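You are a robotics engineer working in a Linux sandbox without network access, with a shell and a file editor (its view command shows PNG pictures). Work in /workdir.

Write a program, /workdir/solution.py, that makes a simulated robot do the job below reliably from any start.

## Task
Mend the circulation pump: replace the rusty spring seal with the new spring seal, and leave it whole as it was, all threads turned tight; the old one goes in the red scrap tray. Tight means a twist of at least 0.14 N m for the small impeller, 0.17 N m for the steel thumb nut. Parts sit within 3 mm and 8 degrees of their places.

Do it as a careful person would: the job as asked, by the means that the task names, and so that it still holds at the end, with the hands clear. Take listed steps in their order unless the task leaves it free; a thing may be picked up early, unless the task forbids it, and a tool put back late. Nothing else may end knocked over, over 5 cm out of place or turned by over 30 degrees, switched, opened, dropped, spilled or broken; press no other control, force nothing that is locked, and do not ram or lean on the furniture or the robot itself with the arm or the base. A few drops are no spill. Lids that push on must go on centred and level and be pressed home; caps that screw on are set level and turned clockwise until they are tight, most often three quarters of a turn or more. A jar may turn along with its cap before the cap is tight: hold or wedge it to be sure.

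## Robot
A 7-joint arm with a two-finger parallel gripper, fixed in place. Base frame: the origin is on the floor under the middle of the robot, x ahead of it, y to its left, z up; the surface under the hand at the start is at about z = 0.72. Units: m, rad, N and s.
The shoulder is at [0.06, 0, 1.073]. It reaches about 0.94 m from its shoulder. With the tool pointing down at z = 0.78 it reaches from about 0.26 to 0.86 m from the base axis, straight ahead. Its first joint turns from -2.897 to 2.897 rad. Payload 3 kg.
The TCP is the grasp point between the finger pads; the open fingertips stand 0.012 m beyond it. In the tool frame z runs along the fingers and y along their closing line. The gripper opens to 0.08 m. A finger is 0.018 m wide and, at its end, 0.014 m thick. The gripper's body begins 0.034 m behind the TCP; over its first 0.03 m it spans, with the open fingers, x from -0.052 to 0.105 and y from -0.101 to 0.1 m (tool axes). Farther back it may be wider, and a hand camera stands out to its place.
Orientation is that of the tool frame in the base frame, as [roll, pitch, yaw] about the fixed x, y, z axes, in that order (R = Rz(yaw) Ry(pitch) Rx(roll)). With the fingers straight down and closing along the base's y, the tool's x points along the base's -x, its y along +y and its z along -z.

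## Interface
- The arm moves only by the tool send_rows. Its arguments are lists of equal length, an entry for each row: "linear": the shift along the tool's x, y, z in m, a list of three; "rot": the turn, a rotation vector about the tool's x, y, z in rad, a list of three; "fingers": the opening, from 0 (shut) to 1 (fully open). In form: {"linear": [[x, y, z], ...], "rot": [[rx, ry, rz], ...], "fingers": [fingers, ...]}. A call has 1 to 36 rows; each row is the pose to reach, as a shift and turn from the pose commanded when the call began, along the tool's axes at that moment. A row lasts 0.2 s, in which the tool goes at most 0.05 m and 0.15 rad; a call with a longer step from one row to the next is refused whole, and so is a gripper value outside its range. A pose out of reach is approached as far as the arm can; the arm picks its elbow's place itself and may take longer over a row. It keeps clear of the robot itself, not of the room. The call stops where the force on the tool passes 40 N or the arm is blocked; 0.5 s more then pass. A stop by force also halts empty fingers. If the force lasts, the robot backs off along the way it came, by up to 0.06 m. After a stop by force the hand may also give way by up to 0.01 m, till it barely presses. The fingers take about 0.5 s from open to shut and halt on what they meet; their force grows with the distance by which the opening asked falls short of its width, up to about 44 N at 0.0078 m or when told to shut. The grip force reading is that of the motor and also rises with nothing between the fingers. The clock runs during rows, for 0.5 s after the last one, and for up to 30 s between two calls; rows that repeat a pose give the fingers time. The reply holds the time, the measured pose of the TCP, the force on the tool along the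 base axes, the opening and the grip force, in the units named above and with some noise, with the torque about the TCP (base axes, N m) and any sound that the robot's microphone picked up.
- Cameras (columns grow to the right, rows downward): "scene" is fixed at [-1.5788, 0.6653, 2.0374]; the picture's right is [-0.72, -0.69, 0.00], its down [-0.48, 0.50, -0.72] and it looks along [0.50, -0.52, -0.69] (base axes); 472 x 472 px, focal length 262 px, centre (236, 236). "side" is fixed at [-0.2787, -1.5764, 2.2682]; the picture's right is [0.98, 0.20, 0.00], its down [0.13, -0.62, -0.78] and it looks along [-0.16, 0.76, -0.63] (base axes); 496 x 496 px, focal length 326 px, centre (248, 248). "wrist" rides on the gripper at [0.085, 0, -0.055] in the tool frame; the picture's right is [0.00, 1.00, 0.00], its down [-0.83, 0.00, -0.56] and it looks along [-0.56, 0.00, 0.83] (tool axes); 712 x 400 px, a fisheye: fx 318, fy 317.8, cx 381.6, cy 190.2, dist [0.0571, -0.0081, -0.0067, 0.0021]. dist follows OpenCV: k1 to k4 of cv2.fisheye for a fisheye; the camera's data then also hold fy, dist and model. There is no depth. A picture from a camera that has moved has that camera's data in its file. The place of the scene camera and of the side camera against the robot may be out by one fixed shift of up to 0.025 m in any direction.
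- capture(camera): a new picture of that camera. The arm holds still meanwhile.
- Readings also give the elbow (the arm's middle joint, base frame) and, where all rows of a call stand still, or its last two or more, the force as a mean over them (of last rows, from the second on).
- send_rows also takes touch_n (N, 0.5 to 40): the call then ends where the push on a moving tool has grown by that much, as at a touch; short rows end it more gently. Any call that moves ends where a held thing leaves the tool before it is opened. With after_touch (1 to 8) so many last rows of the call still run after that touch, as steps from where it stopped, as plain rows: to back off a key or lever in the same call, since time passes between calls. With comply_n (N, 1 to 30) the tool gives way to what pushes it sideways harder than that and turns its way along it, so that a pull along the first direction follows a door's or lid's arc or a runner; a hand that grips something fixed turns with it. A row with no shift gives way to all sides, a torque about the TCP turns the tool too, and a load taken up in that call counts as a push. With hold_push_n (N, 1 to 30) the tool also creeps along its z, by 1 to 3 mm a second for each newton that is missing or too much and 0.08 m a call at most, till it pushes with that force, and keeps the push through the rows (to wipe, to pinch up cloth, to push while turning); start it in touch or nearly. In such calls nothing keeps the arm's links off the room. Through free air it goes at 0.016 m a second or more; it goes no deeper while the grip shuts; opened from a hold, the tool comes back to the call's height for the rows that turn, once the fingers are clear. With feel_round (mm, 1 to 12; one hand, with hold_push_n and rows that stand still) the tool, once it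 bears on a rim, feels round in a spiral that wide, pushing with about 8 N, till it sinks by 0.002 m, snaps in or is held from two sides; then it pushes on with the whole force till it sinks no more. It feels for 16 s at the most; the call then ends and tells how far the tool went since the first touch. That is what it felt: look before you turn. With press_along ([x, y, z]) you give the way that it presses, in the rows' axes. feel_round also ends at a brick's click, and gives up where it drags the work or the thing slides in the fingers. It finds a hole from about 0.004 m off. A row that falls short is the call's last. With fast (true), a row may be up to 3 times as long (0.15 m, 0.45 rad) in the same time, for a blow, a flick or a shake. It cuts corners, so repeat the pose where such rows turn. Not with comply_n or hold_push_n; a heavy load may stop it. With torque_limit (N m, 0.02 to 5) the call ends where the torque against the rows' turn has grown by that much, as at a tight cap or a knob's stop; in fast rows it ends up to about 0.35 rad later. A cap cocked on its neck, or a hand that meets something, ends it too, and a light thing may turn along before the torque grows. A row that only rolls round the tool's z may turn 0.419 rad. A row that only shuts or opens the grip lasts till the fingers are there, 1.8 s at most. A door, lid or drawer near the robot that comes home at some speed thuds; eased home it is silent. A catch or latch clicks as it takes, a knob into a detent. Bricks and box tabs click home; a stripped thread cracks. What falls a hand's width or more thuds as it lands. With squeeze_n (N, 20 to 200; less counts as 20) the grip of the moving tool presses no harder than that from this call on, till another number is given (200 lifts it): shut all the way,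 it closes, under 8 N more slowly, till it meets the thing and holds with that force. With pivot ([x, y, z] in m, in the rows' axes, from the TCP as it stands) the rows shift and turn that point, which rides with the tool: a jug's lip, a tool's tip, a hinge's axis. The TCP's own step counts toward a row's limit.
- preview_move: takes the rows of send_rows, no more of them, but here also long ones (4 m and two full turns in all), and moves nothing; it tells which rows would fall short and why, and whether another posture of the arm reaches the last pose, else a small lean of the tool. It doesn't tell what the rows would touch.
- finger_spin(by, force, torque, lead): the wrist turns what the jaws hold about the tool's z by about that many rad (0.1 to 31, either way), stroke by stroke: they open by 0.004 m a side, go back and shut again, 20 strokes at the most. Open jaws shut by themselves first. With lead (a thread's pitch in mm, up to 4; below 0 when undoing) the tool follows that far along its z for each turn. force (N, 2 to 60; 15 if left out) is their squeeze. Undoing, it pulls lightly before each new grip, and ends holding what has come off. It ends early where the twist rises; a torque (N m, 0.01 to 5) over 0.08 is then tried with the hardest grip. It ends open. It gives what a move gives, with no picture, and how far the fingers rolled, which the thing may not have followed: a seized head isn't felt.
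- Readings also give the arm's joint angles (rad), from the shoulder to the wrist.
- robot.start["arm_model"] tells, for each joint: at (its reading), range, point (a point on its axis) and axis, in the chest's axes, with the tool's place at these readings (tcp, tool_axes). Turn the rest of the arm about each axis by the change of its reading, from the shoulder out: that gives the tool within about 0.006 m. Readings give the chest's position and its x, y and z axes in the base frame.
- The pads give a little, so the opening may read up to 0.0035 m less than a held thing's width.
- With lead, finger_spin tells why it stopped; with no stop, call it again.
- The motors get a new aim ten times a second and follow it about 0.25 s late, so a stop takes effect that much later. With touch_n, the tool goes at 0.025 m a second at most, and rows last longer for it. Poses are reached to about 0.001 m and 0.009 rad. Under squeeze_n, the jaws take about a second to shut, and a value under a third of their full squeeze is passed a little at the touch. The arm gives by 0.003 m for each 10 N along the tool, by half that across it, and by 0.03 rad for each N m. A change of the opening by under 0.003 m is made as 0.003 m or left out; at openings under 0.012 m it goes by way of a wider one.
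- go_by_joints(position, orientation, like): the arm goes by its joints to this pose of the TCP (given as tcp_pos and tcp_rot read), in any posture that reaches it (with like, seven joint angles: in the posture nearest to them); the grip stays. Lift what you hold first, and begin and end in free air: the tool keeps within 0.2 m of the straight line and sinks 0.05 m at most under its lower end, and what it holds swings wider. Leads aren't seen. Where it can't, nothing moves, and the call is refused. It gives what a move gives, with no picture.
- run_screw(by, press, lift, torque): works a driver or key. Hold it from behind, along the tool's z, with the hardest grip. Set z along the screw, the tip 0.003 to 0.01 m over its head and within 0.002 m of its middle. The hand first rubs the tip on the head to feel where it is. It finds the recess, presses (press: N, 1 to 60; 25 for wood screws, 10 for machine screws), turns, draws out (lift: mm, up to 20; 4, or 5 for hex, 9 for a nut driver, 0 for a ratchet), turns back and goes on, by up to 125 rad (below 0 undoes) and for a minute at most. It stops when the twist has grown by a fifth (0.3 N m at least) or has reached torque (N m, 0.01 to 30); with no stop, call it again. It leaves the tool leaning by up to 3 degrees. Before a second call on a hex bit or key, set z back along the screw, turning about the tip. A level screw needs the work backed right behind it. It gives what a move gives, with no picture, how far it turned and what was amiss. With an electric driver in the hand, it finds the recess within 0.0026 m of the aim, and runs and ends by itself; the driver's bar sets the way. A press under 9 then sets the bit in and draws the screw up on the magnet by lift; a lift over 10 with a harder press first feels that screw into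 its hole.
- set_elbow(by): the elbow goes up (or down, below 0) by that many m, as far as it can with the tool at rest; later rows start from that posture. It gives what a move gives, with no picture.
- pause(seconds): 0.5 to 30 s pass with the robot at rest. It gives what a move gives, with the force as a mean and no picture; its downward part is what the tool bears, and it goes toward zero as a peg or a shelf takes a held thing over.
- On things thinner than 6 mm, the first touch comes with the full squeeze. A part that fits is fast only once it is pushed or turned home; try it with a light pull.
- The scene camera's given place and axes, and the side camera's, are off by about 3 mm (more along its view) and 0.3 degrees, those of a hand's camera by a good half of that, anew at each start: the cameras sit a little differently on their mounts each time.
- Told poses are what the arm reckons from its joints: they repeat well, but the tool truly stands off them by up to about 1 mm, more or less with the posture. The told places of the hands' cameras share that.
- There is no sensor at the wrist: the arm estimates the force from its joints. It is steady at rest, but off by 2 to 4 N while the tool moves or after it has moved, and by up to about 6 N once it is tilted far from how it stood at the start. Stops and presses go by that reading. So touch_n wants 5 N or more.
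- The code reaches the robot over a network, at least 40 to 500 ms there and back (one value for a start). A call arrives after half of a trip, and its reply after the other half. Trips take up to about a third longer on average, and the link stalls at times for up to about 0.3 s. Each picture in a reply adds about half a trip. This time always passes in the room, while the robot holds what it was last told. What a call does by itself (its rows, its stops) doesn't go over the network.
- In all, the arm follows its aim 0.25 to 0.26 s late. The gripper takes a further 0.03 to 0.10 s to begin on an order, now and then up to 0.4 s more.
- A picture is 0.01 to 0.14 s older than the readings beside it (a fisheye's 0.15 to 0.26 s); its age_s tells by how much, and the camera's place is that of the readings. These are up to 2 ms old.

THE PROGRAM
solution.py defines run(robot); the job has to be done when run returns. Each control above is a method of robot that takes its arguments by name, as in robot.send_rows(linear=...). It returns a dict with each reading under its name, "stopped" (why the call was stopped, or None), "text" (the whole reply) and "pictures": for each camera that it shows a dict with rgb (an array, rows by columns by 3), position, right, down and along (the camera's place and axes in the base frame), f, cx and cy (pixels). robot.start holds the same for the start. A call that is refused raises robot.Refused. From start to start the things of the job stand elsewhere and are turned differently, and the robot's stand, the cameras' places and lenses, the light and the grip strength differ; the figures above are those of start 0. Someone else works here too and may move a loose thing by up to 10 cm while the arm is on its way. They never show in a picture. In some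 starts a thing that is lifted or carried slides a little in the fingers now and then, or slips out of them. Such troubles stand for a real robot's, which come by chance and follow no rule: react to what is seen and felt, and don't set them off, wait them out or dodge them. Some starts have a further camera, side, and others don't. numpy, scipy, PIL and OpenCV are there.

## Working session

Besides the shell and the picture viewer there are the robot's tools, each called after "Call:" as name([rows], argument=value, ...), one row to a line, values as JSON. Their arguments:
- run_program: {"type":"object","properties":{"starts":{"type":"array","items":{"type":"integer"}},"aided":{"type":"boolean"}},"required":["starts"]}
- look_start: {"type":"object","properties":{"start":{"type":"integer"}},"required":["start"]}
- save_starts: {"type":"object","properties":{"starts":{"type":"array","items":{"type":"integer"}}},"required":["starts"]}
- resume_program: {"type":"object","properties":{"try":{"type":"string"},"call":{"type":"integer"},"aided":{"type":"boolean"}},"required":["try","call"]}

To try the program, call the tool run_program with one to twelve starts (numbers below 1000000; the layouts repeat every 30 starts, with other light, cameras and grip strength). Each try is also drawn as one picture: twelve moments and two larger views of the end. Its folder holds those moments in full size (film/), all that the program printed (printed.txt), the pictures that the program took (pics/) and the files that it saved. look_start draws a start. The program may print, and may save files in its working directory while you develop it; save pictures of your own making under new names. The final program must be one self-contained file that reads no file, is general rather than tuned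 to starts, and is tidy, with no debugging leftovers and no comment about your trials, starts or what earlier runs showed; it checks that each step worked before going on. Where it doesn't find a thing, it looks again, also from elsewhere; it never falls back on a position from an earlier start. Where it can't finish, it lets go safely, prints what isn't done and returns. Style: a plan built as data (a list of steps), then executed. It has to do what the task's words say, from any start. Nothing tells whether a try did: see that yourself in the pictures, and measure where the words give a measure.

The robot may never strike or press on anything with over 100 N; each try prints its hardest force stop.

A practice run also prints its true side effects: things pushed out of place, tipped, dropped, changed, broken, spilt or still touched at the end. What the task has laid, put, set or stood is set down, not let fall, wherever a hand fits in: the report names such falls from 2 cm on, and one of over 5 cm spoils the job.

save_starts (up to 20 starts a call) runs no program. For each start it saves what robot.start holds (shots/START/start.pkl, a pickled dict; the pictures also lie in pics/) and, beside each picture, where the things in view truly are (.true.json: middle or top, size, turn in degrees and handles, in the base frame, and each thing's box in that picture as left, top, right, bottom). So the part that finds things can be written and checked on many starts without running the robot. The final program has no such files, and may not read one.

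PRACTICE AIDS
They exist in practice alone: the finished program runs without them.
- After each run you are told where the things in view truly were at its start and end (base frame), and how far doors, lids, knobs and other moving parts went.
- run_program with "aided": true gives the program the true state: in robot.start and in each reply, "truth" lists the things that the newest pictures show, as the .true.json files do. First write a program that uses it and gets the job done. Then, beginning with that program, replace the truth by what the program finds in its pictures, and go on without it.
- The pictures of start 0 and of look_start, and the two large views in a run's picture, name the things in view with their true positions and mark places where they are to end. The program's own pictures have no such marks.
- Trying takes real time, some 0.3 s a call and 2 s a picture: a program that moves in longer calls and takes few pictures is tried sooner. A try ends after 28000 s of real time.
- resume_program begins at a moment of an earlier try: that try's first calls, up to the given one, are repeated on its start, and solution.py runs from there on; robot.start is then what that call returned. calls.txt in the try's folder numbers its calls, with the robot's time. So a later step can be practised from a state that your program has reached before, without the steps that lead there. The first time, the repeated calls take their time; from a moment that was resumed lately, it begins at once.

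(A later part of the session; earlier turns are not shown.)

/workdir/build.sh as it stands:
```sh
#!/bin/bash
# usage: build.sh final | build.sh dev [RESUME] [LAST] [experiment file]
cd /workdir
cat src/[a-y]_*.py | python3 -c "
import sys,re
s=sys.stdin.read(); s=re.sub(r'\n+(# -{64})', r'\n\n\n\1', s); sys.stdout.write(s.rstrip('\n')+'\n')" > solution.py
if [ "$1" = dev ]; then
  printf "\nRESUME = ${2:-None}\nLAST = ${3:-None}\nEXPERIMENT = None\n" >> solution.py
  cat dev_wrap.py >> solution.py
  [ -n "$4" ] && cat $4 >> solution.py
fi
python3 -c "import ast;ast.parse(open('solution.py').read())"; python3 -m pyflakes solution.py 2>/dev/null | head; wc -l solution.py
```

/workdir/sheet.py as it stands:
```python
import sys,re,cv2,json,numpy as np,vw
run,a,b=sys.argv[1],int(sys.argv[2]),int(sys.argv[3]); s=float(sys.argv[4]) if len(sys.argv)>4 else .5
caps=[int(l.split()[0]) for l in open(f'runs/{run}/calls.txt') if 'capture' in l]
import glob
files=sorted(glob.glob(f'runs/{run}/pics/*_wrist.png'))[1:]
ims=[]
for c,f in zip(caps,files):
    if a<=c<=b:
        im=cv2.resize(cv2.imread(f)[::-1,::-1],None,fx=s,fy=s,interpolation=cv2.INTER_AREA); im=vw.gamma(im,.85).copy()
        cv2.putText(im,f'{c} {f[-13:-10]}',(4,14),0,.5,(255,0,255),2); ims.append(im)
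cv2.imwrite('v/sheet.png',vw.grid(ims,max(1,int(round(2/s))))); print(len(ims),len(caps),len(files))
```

```bash
cd /workdir; ./build.sh final; awk 'length>120' solution.py | wc -l; diff final_053.py solution.py; cp solution.py final_056.py; rm -rf src_056; cp -r src src_056
```

```text
1569 solution.py
0
208c208
<     def __init__(self, picture, tcp, axes, opening, mount):
---
>     def __init__(self, picture, tcp, axes, opening, mount, carried=()):
209a210
>         self.carried = carried  # the shape and the pose of what the hand holds
453a455,465
>     def surfaces(self, view, points):
>         """Which points have the colour of the bare table, and which are reddened by the tray."""
>         light, red, blue = np.moveaxis(self.tints(view, points), -1, 0)
>         return np.array([(light > -0.9) & (abs(red - 0.04) < 0.11) & (-0.22 < blue) & (blue < 0.06), red > 0.12])
> 
>     def clutter(self, view, foot, radius):
>         """The points about a foot at which the view shows something other than the table or the tray."""
>         points = floor_grid(foot, radius, 0.002, foot[2])
>         strange = ~self.surfaces(view, points).any(0) & self.in_sight(view, points, None)
>         return points[ndimage.binary_opening(strange, np.ones((4, 4))) & (apart(points, foot) < radius)]
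> 
456,461c468
<         bare, red = np.zeros((2, *self.SIZE), bool)
<         for view in views:
<             light, redness, blue = np.moveaxis(self.tints(view, self.cells), -1, 0)
<             seen = view.sees(self.cells)
<             bare |= seen & (light > -0.9) & (abs(redness - 0.04) < 0.11) & (-0.22 < blue) & (blue < 0.06)
<             red |= seen & (redness > 0.12)
---
>         bare, red = np.any([self.surfaces(view, self.cells) & view.sees(self.cells) for view in views], 0)
587c594
<         for shape, pose in self.solids(without):
---
>         for shape, pose in (*self.solids(without), *view.carried):
650c657
<             if part.fallen and other is not part:
---
>             if other is not part:
910c917,918
<         self.view = View(picture, self.arm.tcp, self.arm.axes, self.arm.width, self.mount)
---
>         carried = [(self.hold.part.kind.shape, self.held_pose())] if self.hold else []
>         self.view = View(picture, self.arm.tcp, self.arm.axes, self.arm.width, self.mount, carried)
1018a1027,1036
>     def crowding(self, heights, tcps, axes, points):
>         """What it costs that poses of the hand come close to things."""
>         return (self.bench.clearance(heights, tcps, axes, points) < 0) @ list(self.MARGINS.values())
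> 
>     def upright_cost(self, heights, kind, foot, yaws):
>         """What it costs an upright hand, at best, to fetch a part from a foot."""
>         tcps = np.tile(foot + kind.grip * UP, (len(yaws), 1))
>         crowding = self.crowding(heights, tcps, tool_axes(yaws), hand_points(kind.opening))
>         return min((self.arm.effort(tcps, yaws, 0 * yaws) + crowding).min(), 1)
> 
1039,1040c1057,1059
<             cramped = bench.clearance(heights, tcps[hopeful], axes[hopeful], points) < 0
<             total[hopeful] += cramped @ list(self.MARGINS.values())
---
>             total[hopeful] += self.crowding(heights, tcps[hopeful], axes[hopeful], points)
>             if self.hold and self.hold.tilt and total.min() < best:
>                 total += self.upright_cost(heights, part.kind, foot, yaws)
1186c1205
<         under = None
---
>         under, clutter, radius = None, np.empty((0, 3)), part.kind.footprint
1188a1208
>             costs = costs + (apart(feet[:, None], clutter) < radius + 0.015).any(1)
1207c1227
<             under = foot
---
>             under, clutter = foot, np.vstack([clutter, bench.clutter(self.view, foot, radius + 0.006)])
```

Call:
run_program(starts=[164,165,166,167,168,169,170,171,172,173,174,175])

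```text
start 164: the program ran to its end; ended at 1104 s after 544 calls; force stops 0; side effects: none; picture: runs/056_start164/film.png
truly, at the start (base frame, m): new spring seal middle [0.133, 0.667, 0.728], turned -94.0 degrees; small pump housing middle [0.22, 0.562, 0.828], turned 0.0 degrees; small impeller middle [0.22, 0.565, 0.823], turned 0.0 degrees; steel thumb nut middle [0.22, 0.623, 0.847], turned 0.0 degrees; steel thumb nut middle [0.172, 0.532, 0.847], turned 0.0 degrees; steel thumb nut middle [0.267, 0.532, 0.847], turned 0.0 degrees; red scrap tray top [0.058, 0.489, 0.724], turned -14.0 degrees; red scrap tray middle [0.058, 0.489, 0.735], turned -14.0 degrees
truly, at the end (base frame, m): wear ring middle [0.22, 0.565, 0.832], turned -81.0 degrees; small pump housing middle [0.22, 0.562, 0.828], turned 0.0 degrees; small impeller middle [0.22, 0.565, 0.823], turned -103.0 degrees; steel thumb nut middle [0.22, 0.623, 0.847], turned 150.0 degrees; steel thumb nut middle [0.172, 0.532, 0.847], turned -7.0 degrees; steel thumb nut middle [0.267, 0.532, 0.847], turned -164.0 degrees; rusty spring seal middle [0.058, 0.492, 0.732], turned 15.0 degrees; red scrap tray top [0.058, 0.489, 0.724], turned -14.0 degrees; red scrap tray middle [0.058, 0.489, 0.735], turned -14.0 degrees; pump leaflet middle [0.041, 0.832, 0.853], turned -2.0 degrees
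The pump is mended, and the rusty seal is in the scrap tray.

start 165: the program ran to its end; ended at 1366 s after 638 calls; force stops 0; side effects: none; picture: runs/056_start165/film.png
truly, at the start (base frame, m): new spring seal middle [0.444, 0.358, 0.728], turned 125.0 degrees; small pump housing middle [0.553, 0.312, 0.828], turned -45.0 degrees; small impeller middle [0.555, 0.315, 0.823], turned -45.0 degrees; steel thumb nut middle [0.596, 0.356, 0.847], turned -45.0 degrees; steel thumb nut middle [0.498, 0.325, 0.847], turned -45.0 degrees; steel thumb nut middle [0.565, 0.258, 0.847], turned -45.0 degrees; red scrap tray top [0.419, 0.571, 0.724], turned -162.0 degrees
truly, at the end (base frame, m): new spring seal middle [0.555, 0.315, 0.799], turned -169.0 degrees; wear ring middle [0.555, 0.315, 0.832], turned 129.0 degrees; small pump housing middle [0.553, 0.313, 0.828], turned -45.0 degrees; small impeller middle [0.555, 0.315, 0.823], turned 19.0 degrees; steel thumb nut middle [0.596, 0.356, 0.847], turned -176.0 degrees; steel thumb nut middle [0.498, 0.325, 0.847], turned -147.0 degrees; steel thumb nut middle [0.565, 0.258, 0.847], turned 143.0 degrees; rusty spring seal middle [0.419, 0.572, 0.732], turned -15.0 degrees; red scrap tray top [0.42, 0.571, 0.724], turned -162.0 degrees; pump leaflet middle [0.6, 0.657, 0.853], turned -45.0 degrees; red scrap tray middle [0.42, 0.571, 0.735], turned -162.0 degrees
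take off wear ring: the part has left the fingers
put on rear nut: the part has left the fingers
The pump is mended, and the rusty seal is in the scrap tray.

start 166: the program ran to its end; ended at 1094 s after 533 calls; force stops 0; side effects: none; picture: runs/056_start166/film.png
truly, at the start (base frame, m): new spring seal middle [0.475, 0.538, 0.728], turned 49.0 degrees; small pump housing middle [0.659, 0.418, 0.828], turned -45.0 degrees; steel thumb nut middle [0.702, 0.462, 0.847], turned -45.0 degrees; steel thumb nut middle [0.604, 0.431, 0.847], turned -45.0 degrees; steel thumb nut middle [0.671, 0.363, 0.847], turned -45.0 degrees; red scrap tray top [0.371, 0.653, 0.724], turned 91.0 degrees
truly, at the end (base frame, m): small pump housing middle [0.659, 0.418, 0.828], turned -45.0 degrees; small impeller middle [0.661, 0.421, 0.823], turned 40.0 degrees; steel thumb nut middle [0.702, 0.462, 0.847], turned -172.0 degrees; steel thumb nut middle [0.604, 0.431, 0.847], turned -76.0 degrees; steel thumb nut middle [0.671, 0.363, 0.847], turned 145.0 degrees; rusty spring seal middle [0.371, 0.653, 0.732], turned -60.0 degrees; red scrap tray top [0.371, 0.654, 0.724], turned 91.0 degrees; pump leaflet middle [0.692, 0.773, 0.853], turned -45.0 degrees; red scrap tray middle [0.371, 0.654, 0.735], turned 91.0 degrees
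The pump is mended, and the rusty seal is in the scrap tray.

start 167: the program ran to its end; ended at 1141 s after 551 calls; force stops 0; side effects: none; picture: runs/056_start167/film.png
truly, at the start (base frame, m): new spring seal middle [0.551, 0.473, 0.728], turned 119.0 degrees; small pump housing middle [0.588, 0.277, 0.828], turned -45.0 degrees; small impeller middle [0.59, 0.279, 0.823], turned -45.0 degrees; steel thumb nut middle [0.631, 0.32, 0.847], turned -45.0 degrees; steel thumb nut middle [0.533, 0.289, 0.847], turned -45.0 degrees; steel thumb nut middle [0.601, 0.222, 0.847], turned -45.0 degrees; red scrap tray top [0.354, 0.54, 0.724], turned -107.0 degrees
truly, at the end (base frame, m): new spring seal middle [0.591, 0.279, 0.799], turned 145.0 degrees; wear ring middle [0.59, 0.28, 0.832], turned 127.0 degrees; small pump housing middle [0.588, 0.277, 0.828], turned -45.0 degrees; small impeller middle [0.59, 0.279, 0.823], turned -100.0 degrees; steel thumb nut middle [0.631, 0.32, 0.847], turned 131.0 degrees; steel thumb nut middle [0.533, 0.289, 0.847], turned -71.0 degrees; steel thumb nut middle [0.601, 0.222, 0.847], turned 129.0 degrees; rusty spring seal middle [0.355, 0.539, 0.732], turned -88.0 degrees; red scrap tray top [0.354, 0.54, 0.724], turned -107.0 degrees; pump leaflet middle [0.612, 0.637, 0.853], turned -46.0 degrees; red scrap tray middle [0.354, 0.54, 0.735], turned -107.0 degrees
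park wear ring: the part has left the fingers
The pump is mended, and the rusty seal is in the scrap tray.

start 168: the program ran to its end; ended at 1096 s after 542 calls; force stops 0; side effects: none; picture: runs/056_start168/film.png
truly, at the start (base frame, m): new spring seal middle [0.36, 0.473, 0.728], turned -115.0 degrees; small pump housing middle [0.553, 0.383, 0.828], turned -45.0 degrees; steel thumb nut middle [0.596, 0.426, 0.847], turned -45.0 degrees; steel thumb nut middle [0.498, 0.395, 0.847], turned -45.0 degrees; steel thumb nut middle [0.565, 0.328, 0.847], turned -45.0 degrees; red scrap tray top [0.387, 0.65, 0.724], turned -49.0 degrees
truly, at the end (base frame, m): wear ring middle [0.555, 0.385, 0.832], turned 139.0 degrees; small pump housing middle [0.553, 0.383, 0.828], turned -45.0 degrees; small impeller middle [0.555, 0.385, 0.823], turned 5.0 degrees; steel thumb nut middle [0.596, 0.426, 0.847], turned -46.0 degrees; steel thumb nut middle [0.498, 0.395, 0.847], turned -68.0 degrees; steel thumb nut middle [0.565, 0.328, 0.847], turned 149.0 degrees; rusty spring seal middle [0.388, 0.65, 0.732], turned -45.0 degrees; red scrap tray top [0.387, 0.65, 0.724], turned -49.0 degrees; pump leaflet middle [0.605, 0.686, 0.853], turned -49.0 degrees; red scrap tray middle [0.387, 0.65, 0.735], turned -49.0 degrees
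The pump is mended, and the rusty seal is in the scrap tray.

start 169: the program ran to its end; ended at 1425 s after 573 calls; force stops 0; side effects: none; picture: runs/056_start169/film.png
truly, at the start (base frame, m): new spring seal middle [0.386, 0.36, 0.728], turned -136.0 degrees; small pump housing middle [0.588, 0.277, 0.828], turned -45.0 degrees; steel thumb nut middle [0.631, 0.32, 0.847], turned -45.0 degrees; steel thumb nut middle [0.533, 0.289, 0.847], turned -45.0 degrees; steel thumb nut middle [0.601, 0.222, 0.847], turned -45.0 degrees; red scrap tray top [0.276, 0.58, 0.724], turned -45.0 degrees; red scrap tray middle [0.276, 0.58, 0.735], turned -45.0 degrees
truly, at the end (base frame, m): wear ring middle [0.59, 0.279, 0.832], turned 141.0 degrees; small pump housing middle [0.589, 0.277, 0.828], turned -45.0 degrees; small impeller middle [0.59, 0.279, 0.823], turned -7.0 degrees; steel thumb nut middle [0.631, 0.32, 0.847], turned -85.0 degrees; steel thumb nut middle [0.533, 0.289, 0.847], turned -158.0 degrees; steel thumb nut middle [0.601, 0.222, 0.847], turned 168.0 degrees; rusty spring seal middle [0.275, 0.581, 0.732], turned 30.0 degrees; red scrap tray top [0.276, 0.58, 0.724], turned -45.0 degrees; pump leaflet middle [0.65, 0.611, 0.853], turned -43.0 degrees
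park left nut: the part has left the fingers
put on rear nut: the part has left the fingers
The pump is mended, and the rusty seal is in the scrap tray.

start 170: the program ran to its end; ended at 1188 s after 562 calls; force stops 0; side effects: none; picture: runs/056_start170/film.png
truly, at the start (base frame, m): new spring seal middle [0.366, 0.478, 0.728], turned 20.0 degrees; small pump housing middle [0.623, 0.312, 0.828], turned -45.0 degrees; steel thumb nut middle [0.667, 0.356, 0.847], turned -45.0 degrees; steel thumb nut middle [0.569, 0.325, 0.847], turned -45.0 degrees; steel thumb nut middle [0.636, 0.258, 0.847], turned -45.0 degrees; red scrap tray top [0.544, 0.458, 0.724], turned 63.0 degrees
truly, at the end (base frame, m): wear ring middle [0.626, 0.315, 0.832], turned 176.0 degrees; small pump housing middle [0.624, 0.313, 0.828], turned -45.0 degrees; small impeller middle [0.626, 0.315, 0.823], turned 4.0 degrees; steel thumb nut middle [0.667, 0.356, 0.847], turned 136.0 degrees; steel thumb nut middle [0.569, 0.325, 0.847], turned -92.0 degrees; steel thumb nut middle [0.636, 0.258, 0.847], turned 121.0 degrees; rusty spring seal middle [0.545, 0.458, 0.732], turned -90.0 degrees; red scrap tray top [0.545, 0.458, 0.724], turned 63.0 degrees; red scrap tray middle [0.545, 0.458, 0.735], turned 63.0 degrees; pump leaflet middle [0.63, 0.674, 0.853], turned -44.0 degrees
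The pump is mended, and the rusty seal is in the scrap tray.

start 171: the program ran to its end; ended at 1077 s after 541 calls; force stops 0; side effects: none; picture: runs/056_start171/film.png
truly, at the start (base frame, m): new spring seal middle [0.517, 0.46, 0.728], turned 151.0 degrees; small pump housing middle [0.588, 0.277, 0.828], turned -45.0 degrees; steel thumb nut middle [0.631, 0.32, 0.847], turned -45.0 degrees; steel thumb nut middle [0.533, 0.289, 0.847], turned -45.0 degrees; steel thumb nut middle [0.601, 0.222, 0.847], turned -45.0 degrees; red scrap tray top [0.268, 0.51, 0.724], turned 105.0 degrees; red scrap tray middle [0.268, 0.51, 0.735], turned 105.0 degrees
truly, at the end (base frame, m): wear ring middle [0.591, 0.28, 0.832], turned 139.0 degrees; small pump housing middle [0.588, 0.278, 0.828], turned -45.0 degrees; small impeller middle [0.59, 0.279, 0.823], turned -11.0 degrees; steel thumb nut middle [0.631, 0.32, 0.847], turned 122.0 degrees; steel thumb nut middle [0.533, 0.289, 0.847], turned -35.0 degrees; steel thumb nut middle [0.601, 0.222, 0.847], turned 152.0 degrees; rusty spring seal middle [0.268, 0.51, 0.732], turned -45.0 degrees; red scrap tray top [0.268, 0.51, 0.724], turned 105.0 degrees; pump leaflet middle [0.665, 0.602, 0.853], turned -45.0 degrees
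The pump is mended, and the rusty seal is in the scrap tray.

start 172: the program ran to its end; ended at 1084 s after 531 calls; force stops 0; side effects: none; picture: runs/056_start172/film.png
truly, at the start (base frame, m): new spring seal middle [0.43, 0.404, 0.728], turned 98.0 degrees; small pump housing middle [0.588, 0.277, 0.828], turned -45.0 degrees; steel thumb nut middle [0.632, 0.32, 0.847], turned -45.0 degrees; steel thumb nut middle [0.533, 0.289, 0.847], turned -45.0 degrees; steel thumb nut middle [0.601, 0.222, 0.847], turned -45.0 degrees; red scrap tray top [0.384, 0.566, 0.724], turned -51.0 degrees; red scrap tray middle [0.384, 0.566, 0.735], turned -51.0 degrees
truly, at the end (base frame, m): wear ring middle [0.591, 0.279, 0.832], turned 179.0 degrees; small pump housing middle [0.589, 0.277, 0.828], turned -45.0 degrees; small impeller middle [0.59, 0.279, 0.823], turned -6.0 degrees; steel thumb nut middle [0.632, 0.32, 0.847], turned 127.0 degrees; steel thumb nut middle [0.533, 0.289, 0.847], turned -156.0 degrees; steel thumb nut middle [0.601, 0.222, 0.847], turned 166.0 degrees; rusty spring seal middle [0.385, 0.567, 0.732], turned -45.0 degrees; red scrap tray top [0.384, 0.566, 0.724], turned -51.0 degrees; pump leaflet middle [0.683, 0.524, 0.853], turned -42.0 degrees; red scrap tray middle [0.384, 0.566, 0.735], turned -51.0 degrees
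The pump is mended, and the rusty seal is in the scrap tray.

start 173: the program ran to its end; ended at 1135 s after 574 calls; force stops 0; side effects: none; picture: runs/056_start173/film.png
truly, at the start (base frame, m): new spring seal middle [0.193, 0.602, 0.728], turned -154.0 degrees; small pump housing middle [0.517, 0.418, 0.828], turned -45.0 degrees; small impeller middle [0.52, 0.421, 0.823], turned -45.0 degrees; steel thumb nut middle [0.561, 0.462, 0.847], turned -45.0 degrees; steel thumb nut middle [0.463, 0.431, 0.847], turned -45.0 degrees; steel thumb nut middle [0.53, 0.364, 0.847], turned -45.0 degrees; red scrap tray top [0.329, 0.636, 0.724], turned -105.0 degrees
truly, at the end (base frame, m): wear ring middle [0.52, 0.421, 0.832], turned -121.0 degrees; small pump housing middle [0.517, 0.419, 0.828], turned -45.0 degrees; small impeller middle [0.52, 0.421, 0.823], turned 87.0 degrees; steel thumb nut middle [0.561, 0.462, 0.847], turned 128.0 degrees; steel thumb nut middle [0.463, 0.431, 0.847], turned 18.0 degrees; steel thumb nut middle [0.53, 0.364, 0.847], turned 128.0 degrees; rusty spring seal middle [0.329, 0.636, 0.732], turned -105.0 degrees; red scrap tray top [0.329, 0.636, 0.724], turned -105.0 degrees; red scrap tray middle [0.329, 0.636, 0.735], turned -105.0 degrees; pump leaflet middle [0.499, 0.818, 0.853], turned -43.0 degrees
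park wear ring: the part has left the fingers
The pump is mended, and the rusty seal is in the scrap tray.

start 174: the program ran to its end; ended at 1132 s after 561 calls; force stops 0; side effects: none; picture: runs/056_start174/film.png
truly, at the start (base frame, m): new spring seal middle [0.407, 0.409, 0.728], turned 59.0 degrees; small pump housing middle [0.588, 0.277, 0.828], turned -45.0 degrees; steel thumb nut middle [0.631, 0.32, 0.847], turned -45.0 degrees; steel thumb nut middle [0.533, 0.289, 0.847], turned -45.0 degrees; steel thumb nut middle [0.601, 0.222, 0.847], turned -45.0 degrees; red scrap tray top [0.477, 0.482, 0.724], turned -44.0 degrees
truly, at the end (base frame, m): wear ring middle [0.591, 0.279, 0.832], turned 153.0 degrees; small pump housing middle [0.588, 0.277, 0.828], turned -45.0 degrees; small impeller middle [0.59, 0.279, 0.823], turned -19.0 degrees; steel thumb nut middle [0.631, 0.32, 0.847], turned -68.0 degrees; steel thumb nut middle [0.533, 0.289, 0.847], turned 37.0 degrees; steel thumb nut middle [0.601, 0.222, 0.847], turned 114.0 degrees; rusty spring seal middle [0.48, 0.481, 0.732], turned -45.0 degrees; red scrap tray top [0.478, 0.482, 0.724], turned -44.0 degrees; red scrap tray middle [0.478, 0.482, 0.735], turned -44.0 degrees; pump leaflet middle [0.629, 0.597, 0.853], turned -47.0 degrees
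The pump is mended, and the rusty seal is in the scrap tray.

start 175: the program ran to its end; ended at 1158 s after 546 calls; force stops 0; side effects: none; picture: runs/056_start175/film.png
truly, at the start (base frame, m): new spring seal middle [0.387, 0.509, 0.728], turned -124.0 degrees; small pump housing middle [0.553, 0.453, 0.828], turned -45.0 degrees; steel thumb nut middle [0.596, 0.497, 0.847], turned -45.0 degrees; steel thumb nut middle [0.498, 0.466, 0.847], turned -45.0 degrees; steel thumb nut middle [0.565, 0.399, 0.847], turned -45.0 degrees; red scrap tray top [0.417, 0.665, 0.724], turned -78.0 degrees
truly, at the end (base frame, m): wear ring middle [0.555, 0.456, 0.832], turned 127.0 degrees; small pump housing middle [0.553, 0.454, 0.828], turned -45.0 degrees; small impeller middle [0.555, 0.456, 0.823], turned 22.0 degrees; steel thumb nut middle [0.596, 0.497, 0.847], turned 137.0 degrees; steel thumb nut middle [0.498, 0.466, 0.847], turned 122.0 degrees; steel thumb nut middle [0.565, 0.399, 0.847], turned 179.0 degrees; rusty spring seal middle [0.419, 0.664, 0.732], turned -45.0 degrees; red scrap tray top [0.417, 0.665, 0.724], turned -78.0 degrees; pump leaflet middle [0.642, 0.735, 0.853], turned -48.0 degrees; red scrap tray middle [0.417, 0.665, 0.735], turned -78.0 degrees
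The pump is mended, and the rusty seal is in the scrap tray.
```

```bash
cd /workdir; for d in runs/056_*; do echo "$d $(grep -c capture $d/calls.txt) $(tail -1 $d/calls.txt)"; done
```

```text
runs/056_start164 45 544 1104.3 s capture
runs/056_start165 68 638 1366.2 s capture
runs/056_start166 45 533 1094.4 s capture
runs/056_start167 46 551 1140.6 s capture
runs/056_start168 46 542 1095.5 s capture
runs/056_start169 56 573 1424.9 s capture
runs/056_start170 46 562 1187.9 s capture
runs/056_start171 45 541 1077.3 s capture
runs/056_start172 44 531 1084.2 s capture
runs/056_start173 55 574 1134.9 s capture
runs/056_start174 49 561 1131.6 s capture
runs/056_start175 46 546 1158.1 s capture
```

```bash
cd /workdir; python3 sheet.py 056_start166 290 345 0.5; cp v/sheet.png v/s166.png; python3 sheet.py 056_start165 150 560 0.4; cp v/sheet.png v/s165.png
```

```text
7 45 45
53 68 68
```

View /workdir/v/s166.png

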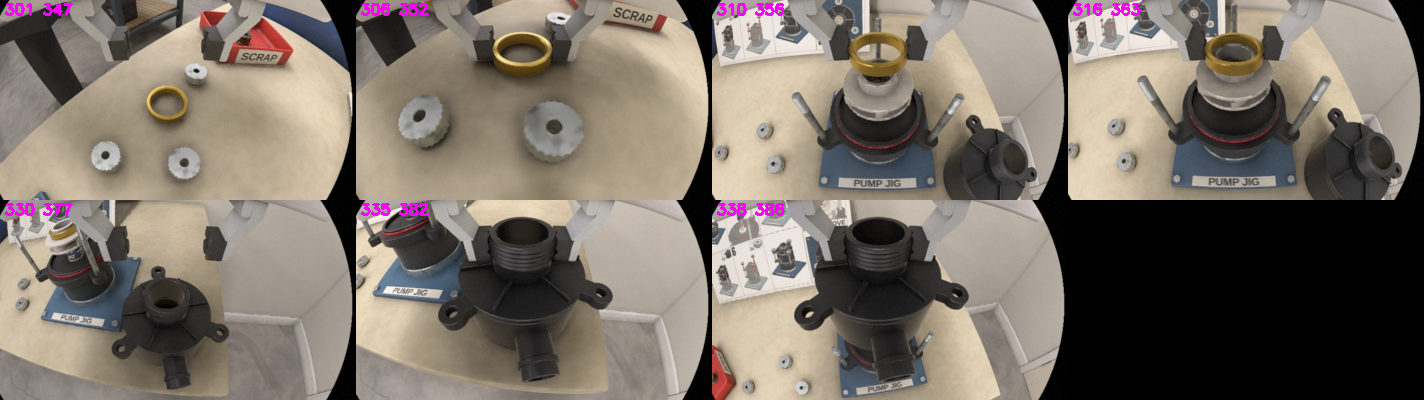

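View /workdir/v/s165.png

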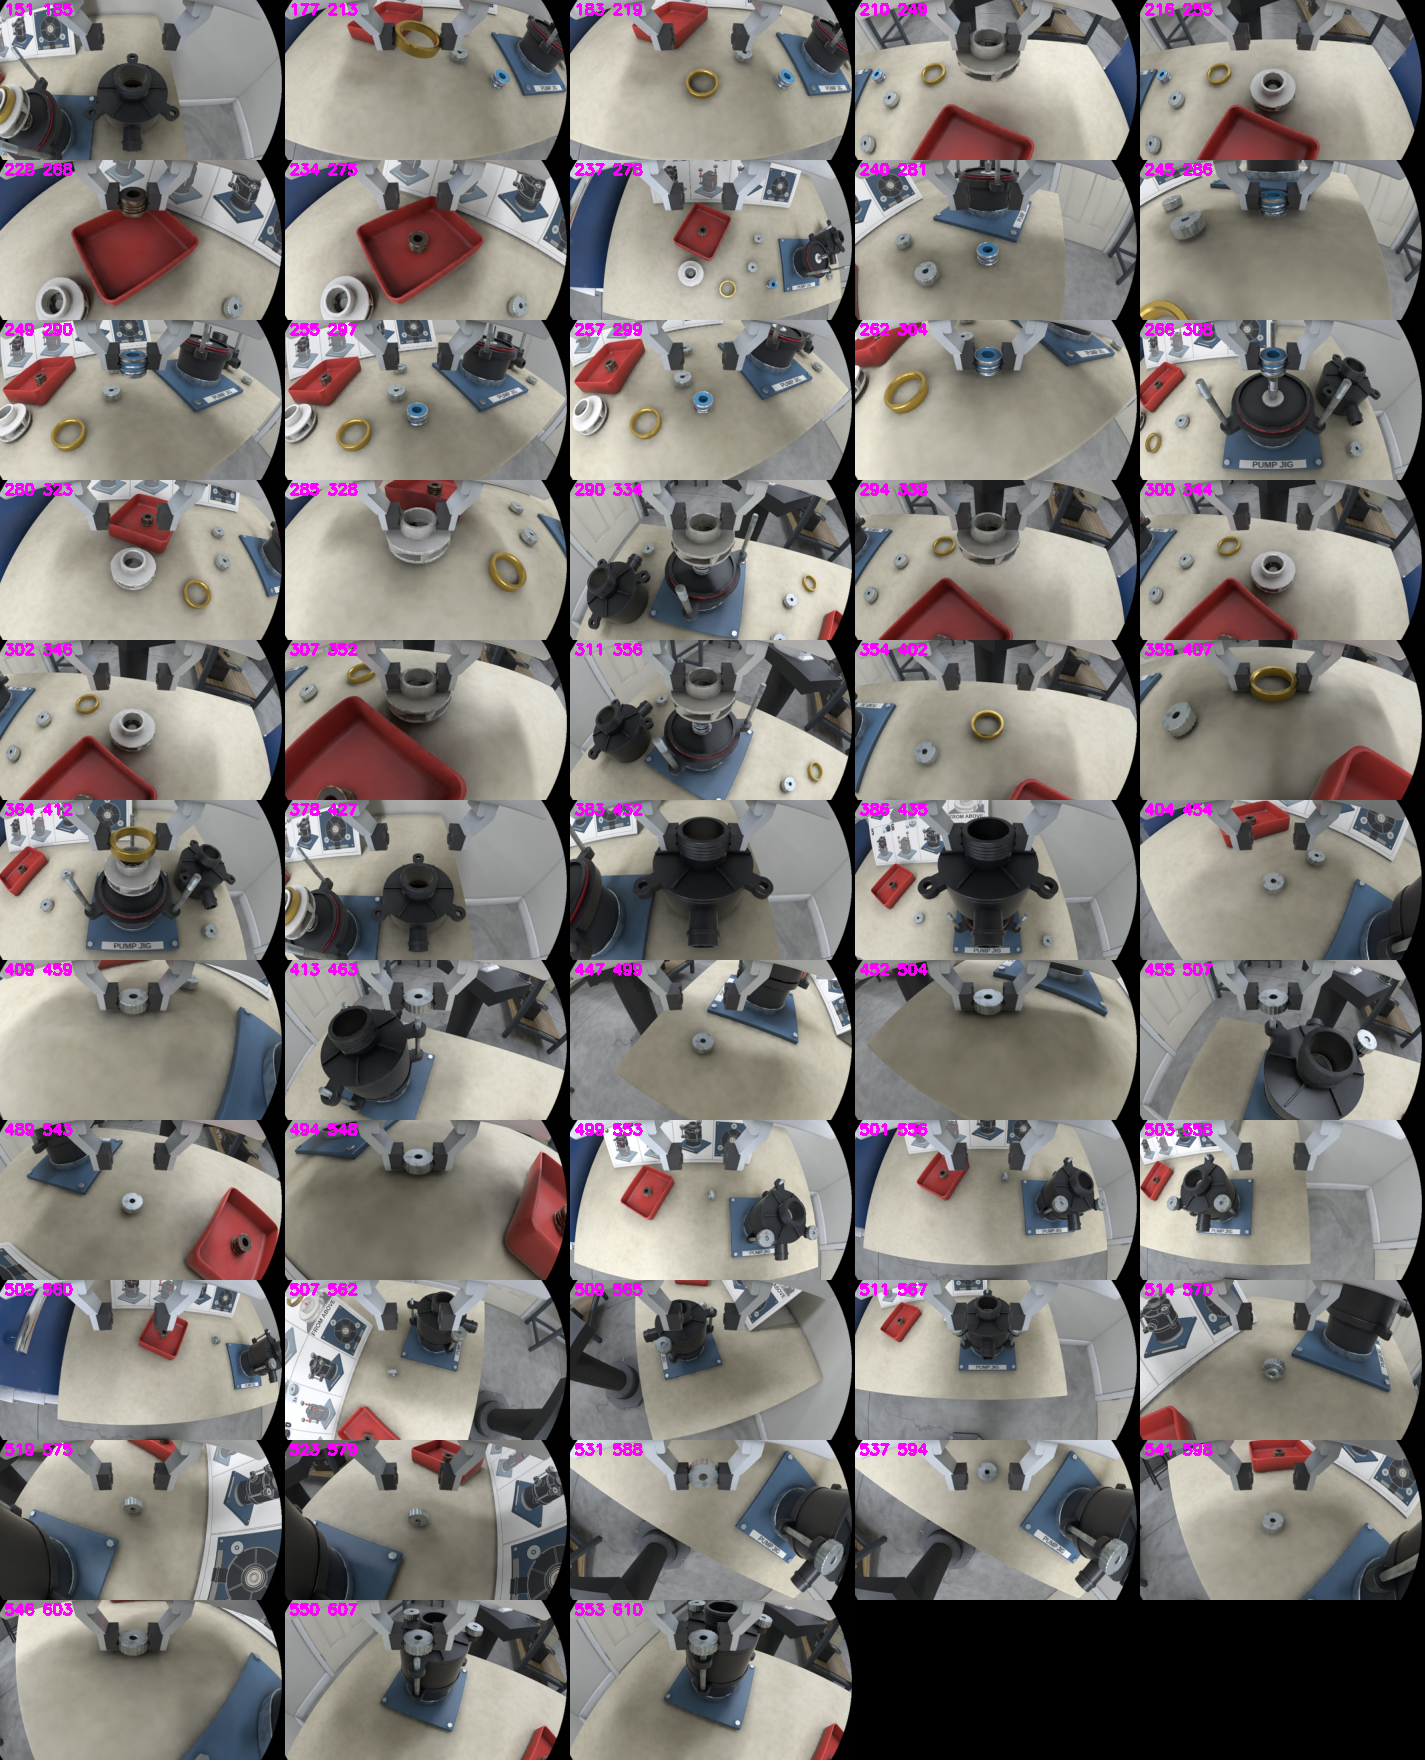

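```bash
cd /workdir; python3 sheet.py 056_start173 140 345 0.4; cp v/sheet.png v/a.png; python3 sheet.py 056_start169 40 75 0.4; cp v/sheet.png v/b.png; python3 sheet.py 056_start169 440 500 0.4; python3 -c "
import cv2,numpy as np
cv2.imwrite('v/sheet.png',np.vstack([cv2.imread(f'v/{n}.png') for n in ('a','b','sheet')]))"
```

```text
27 55 55
7 56 56
6 56 56
```

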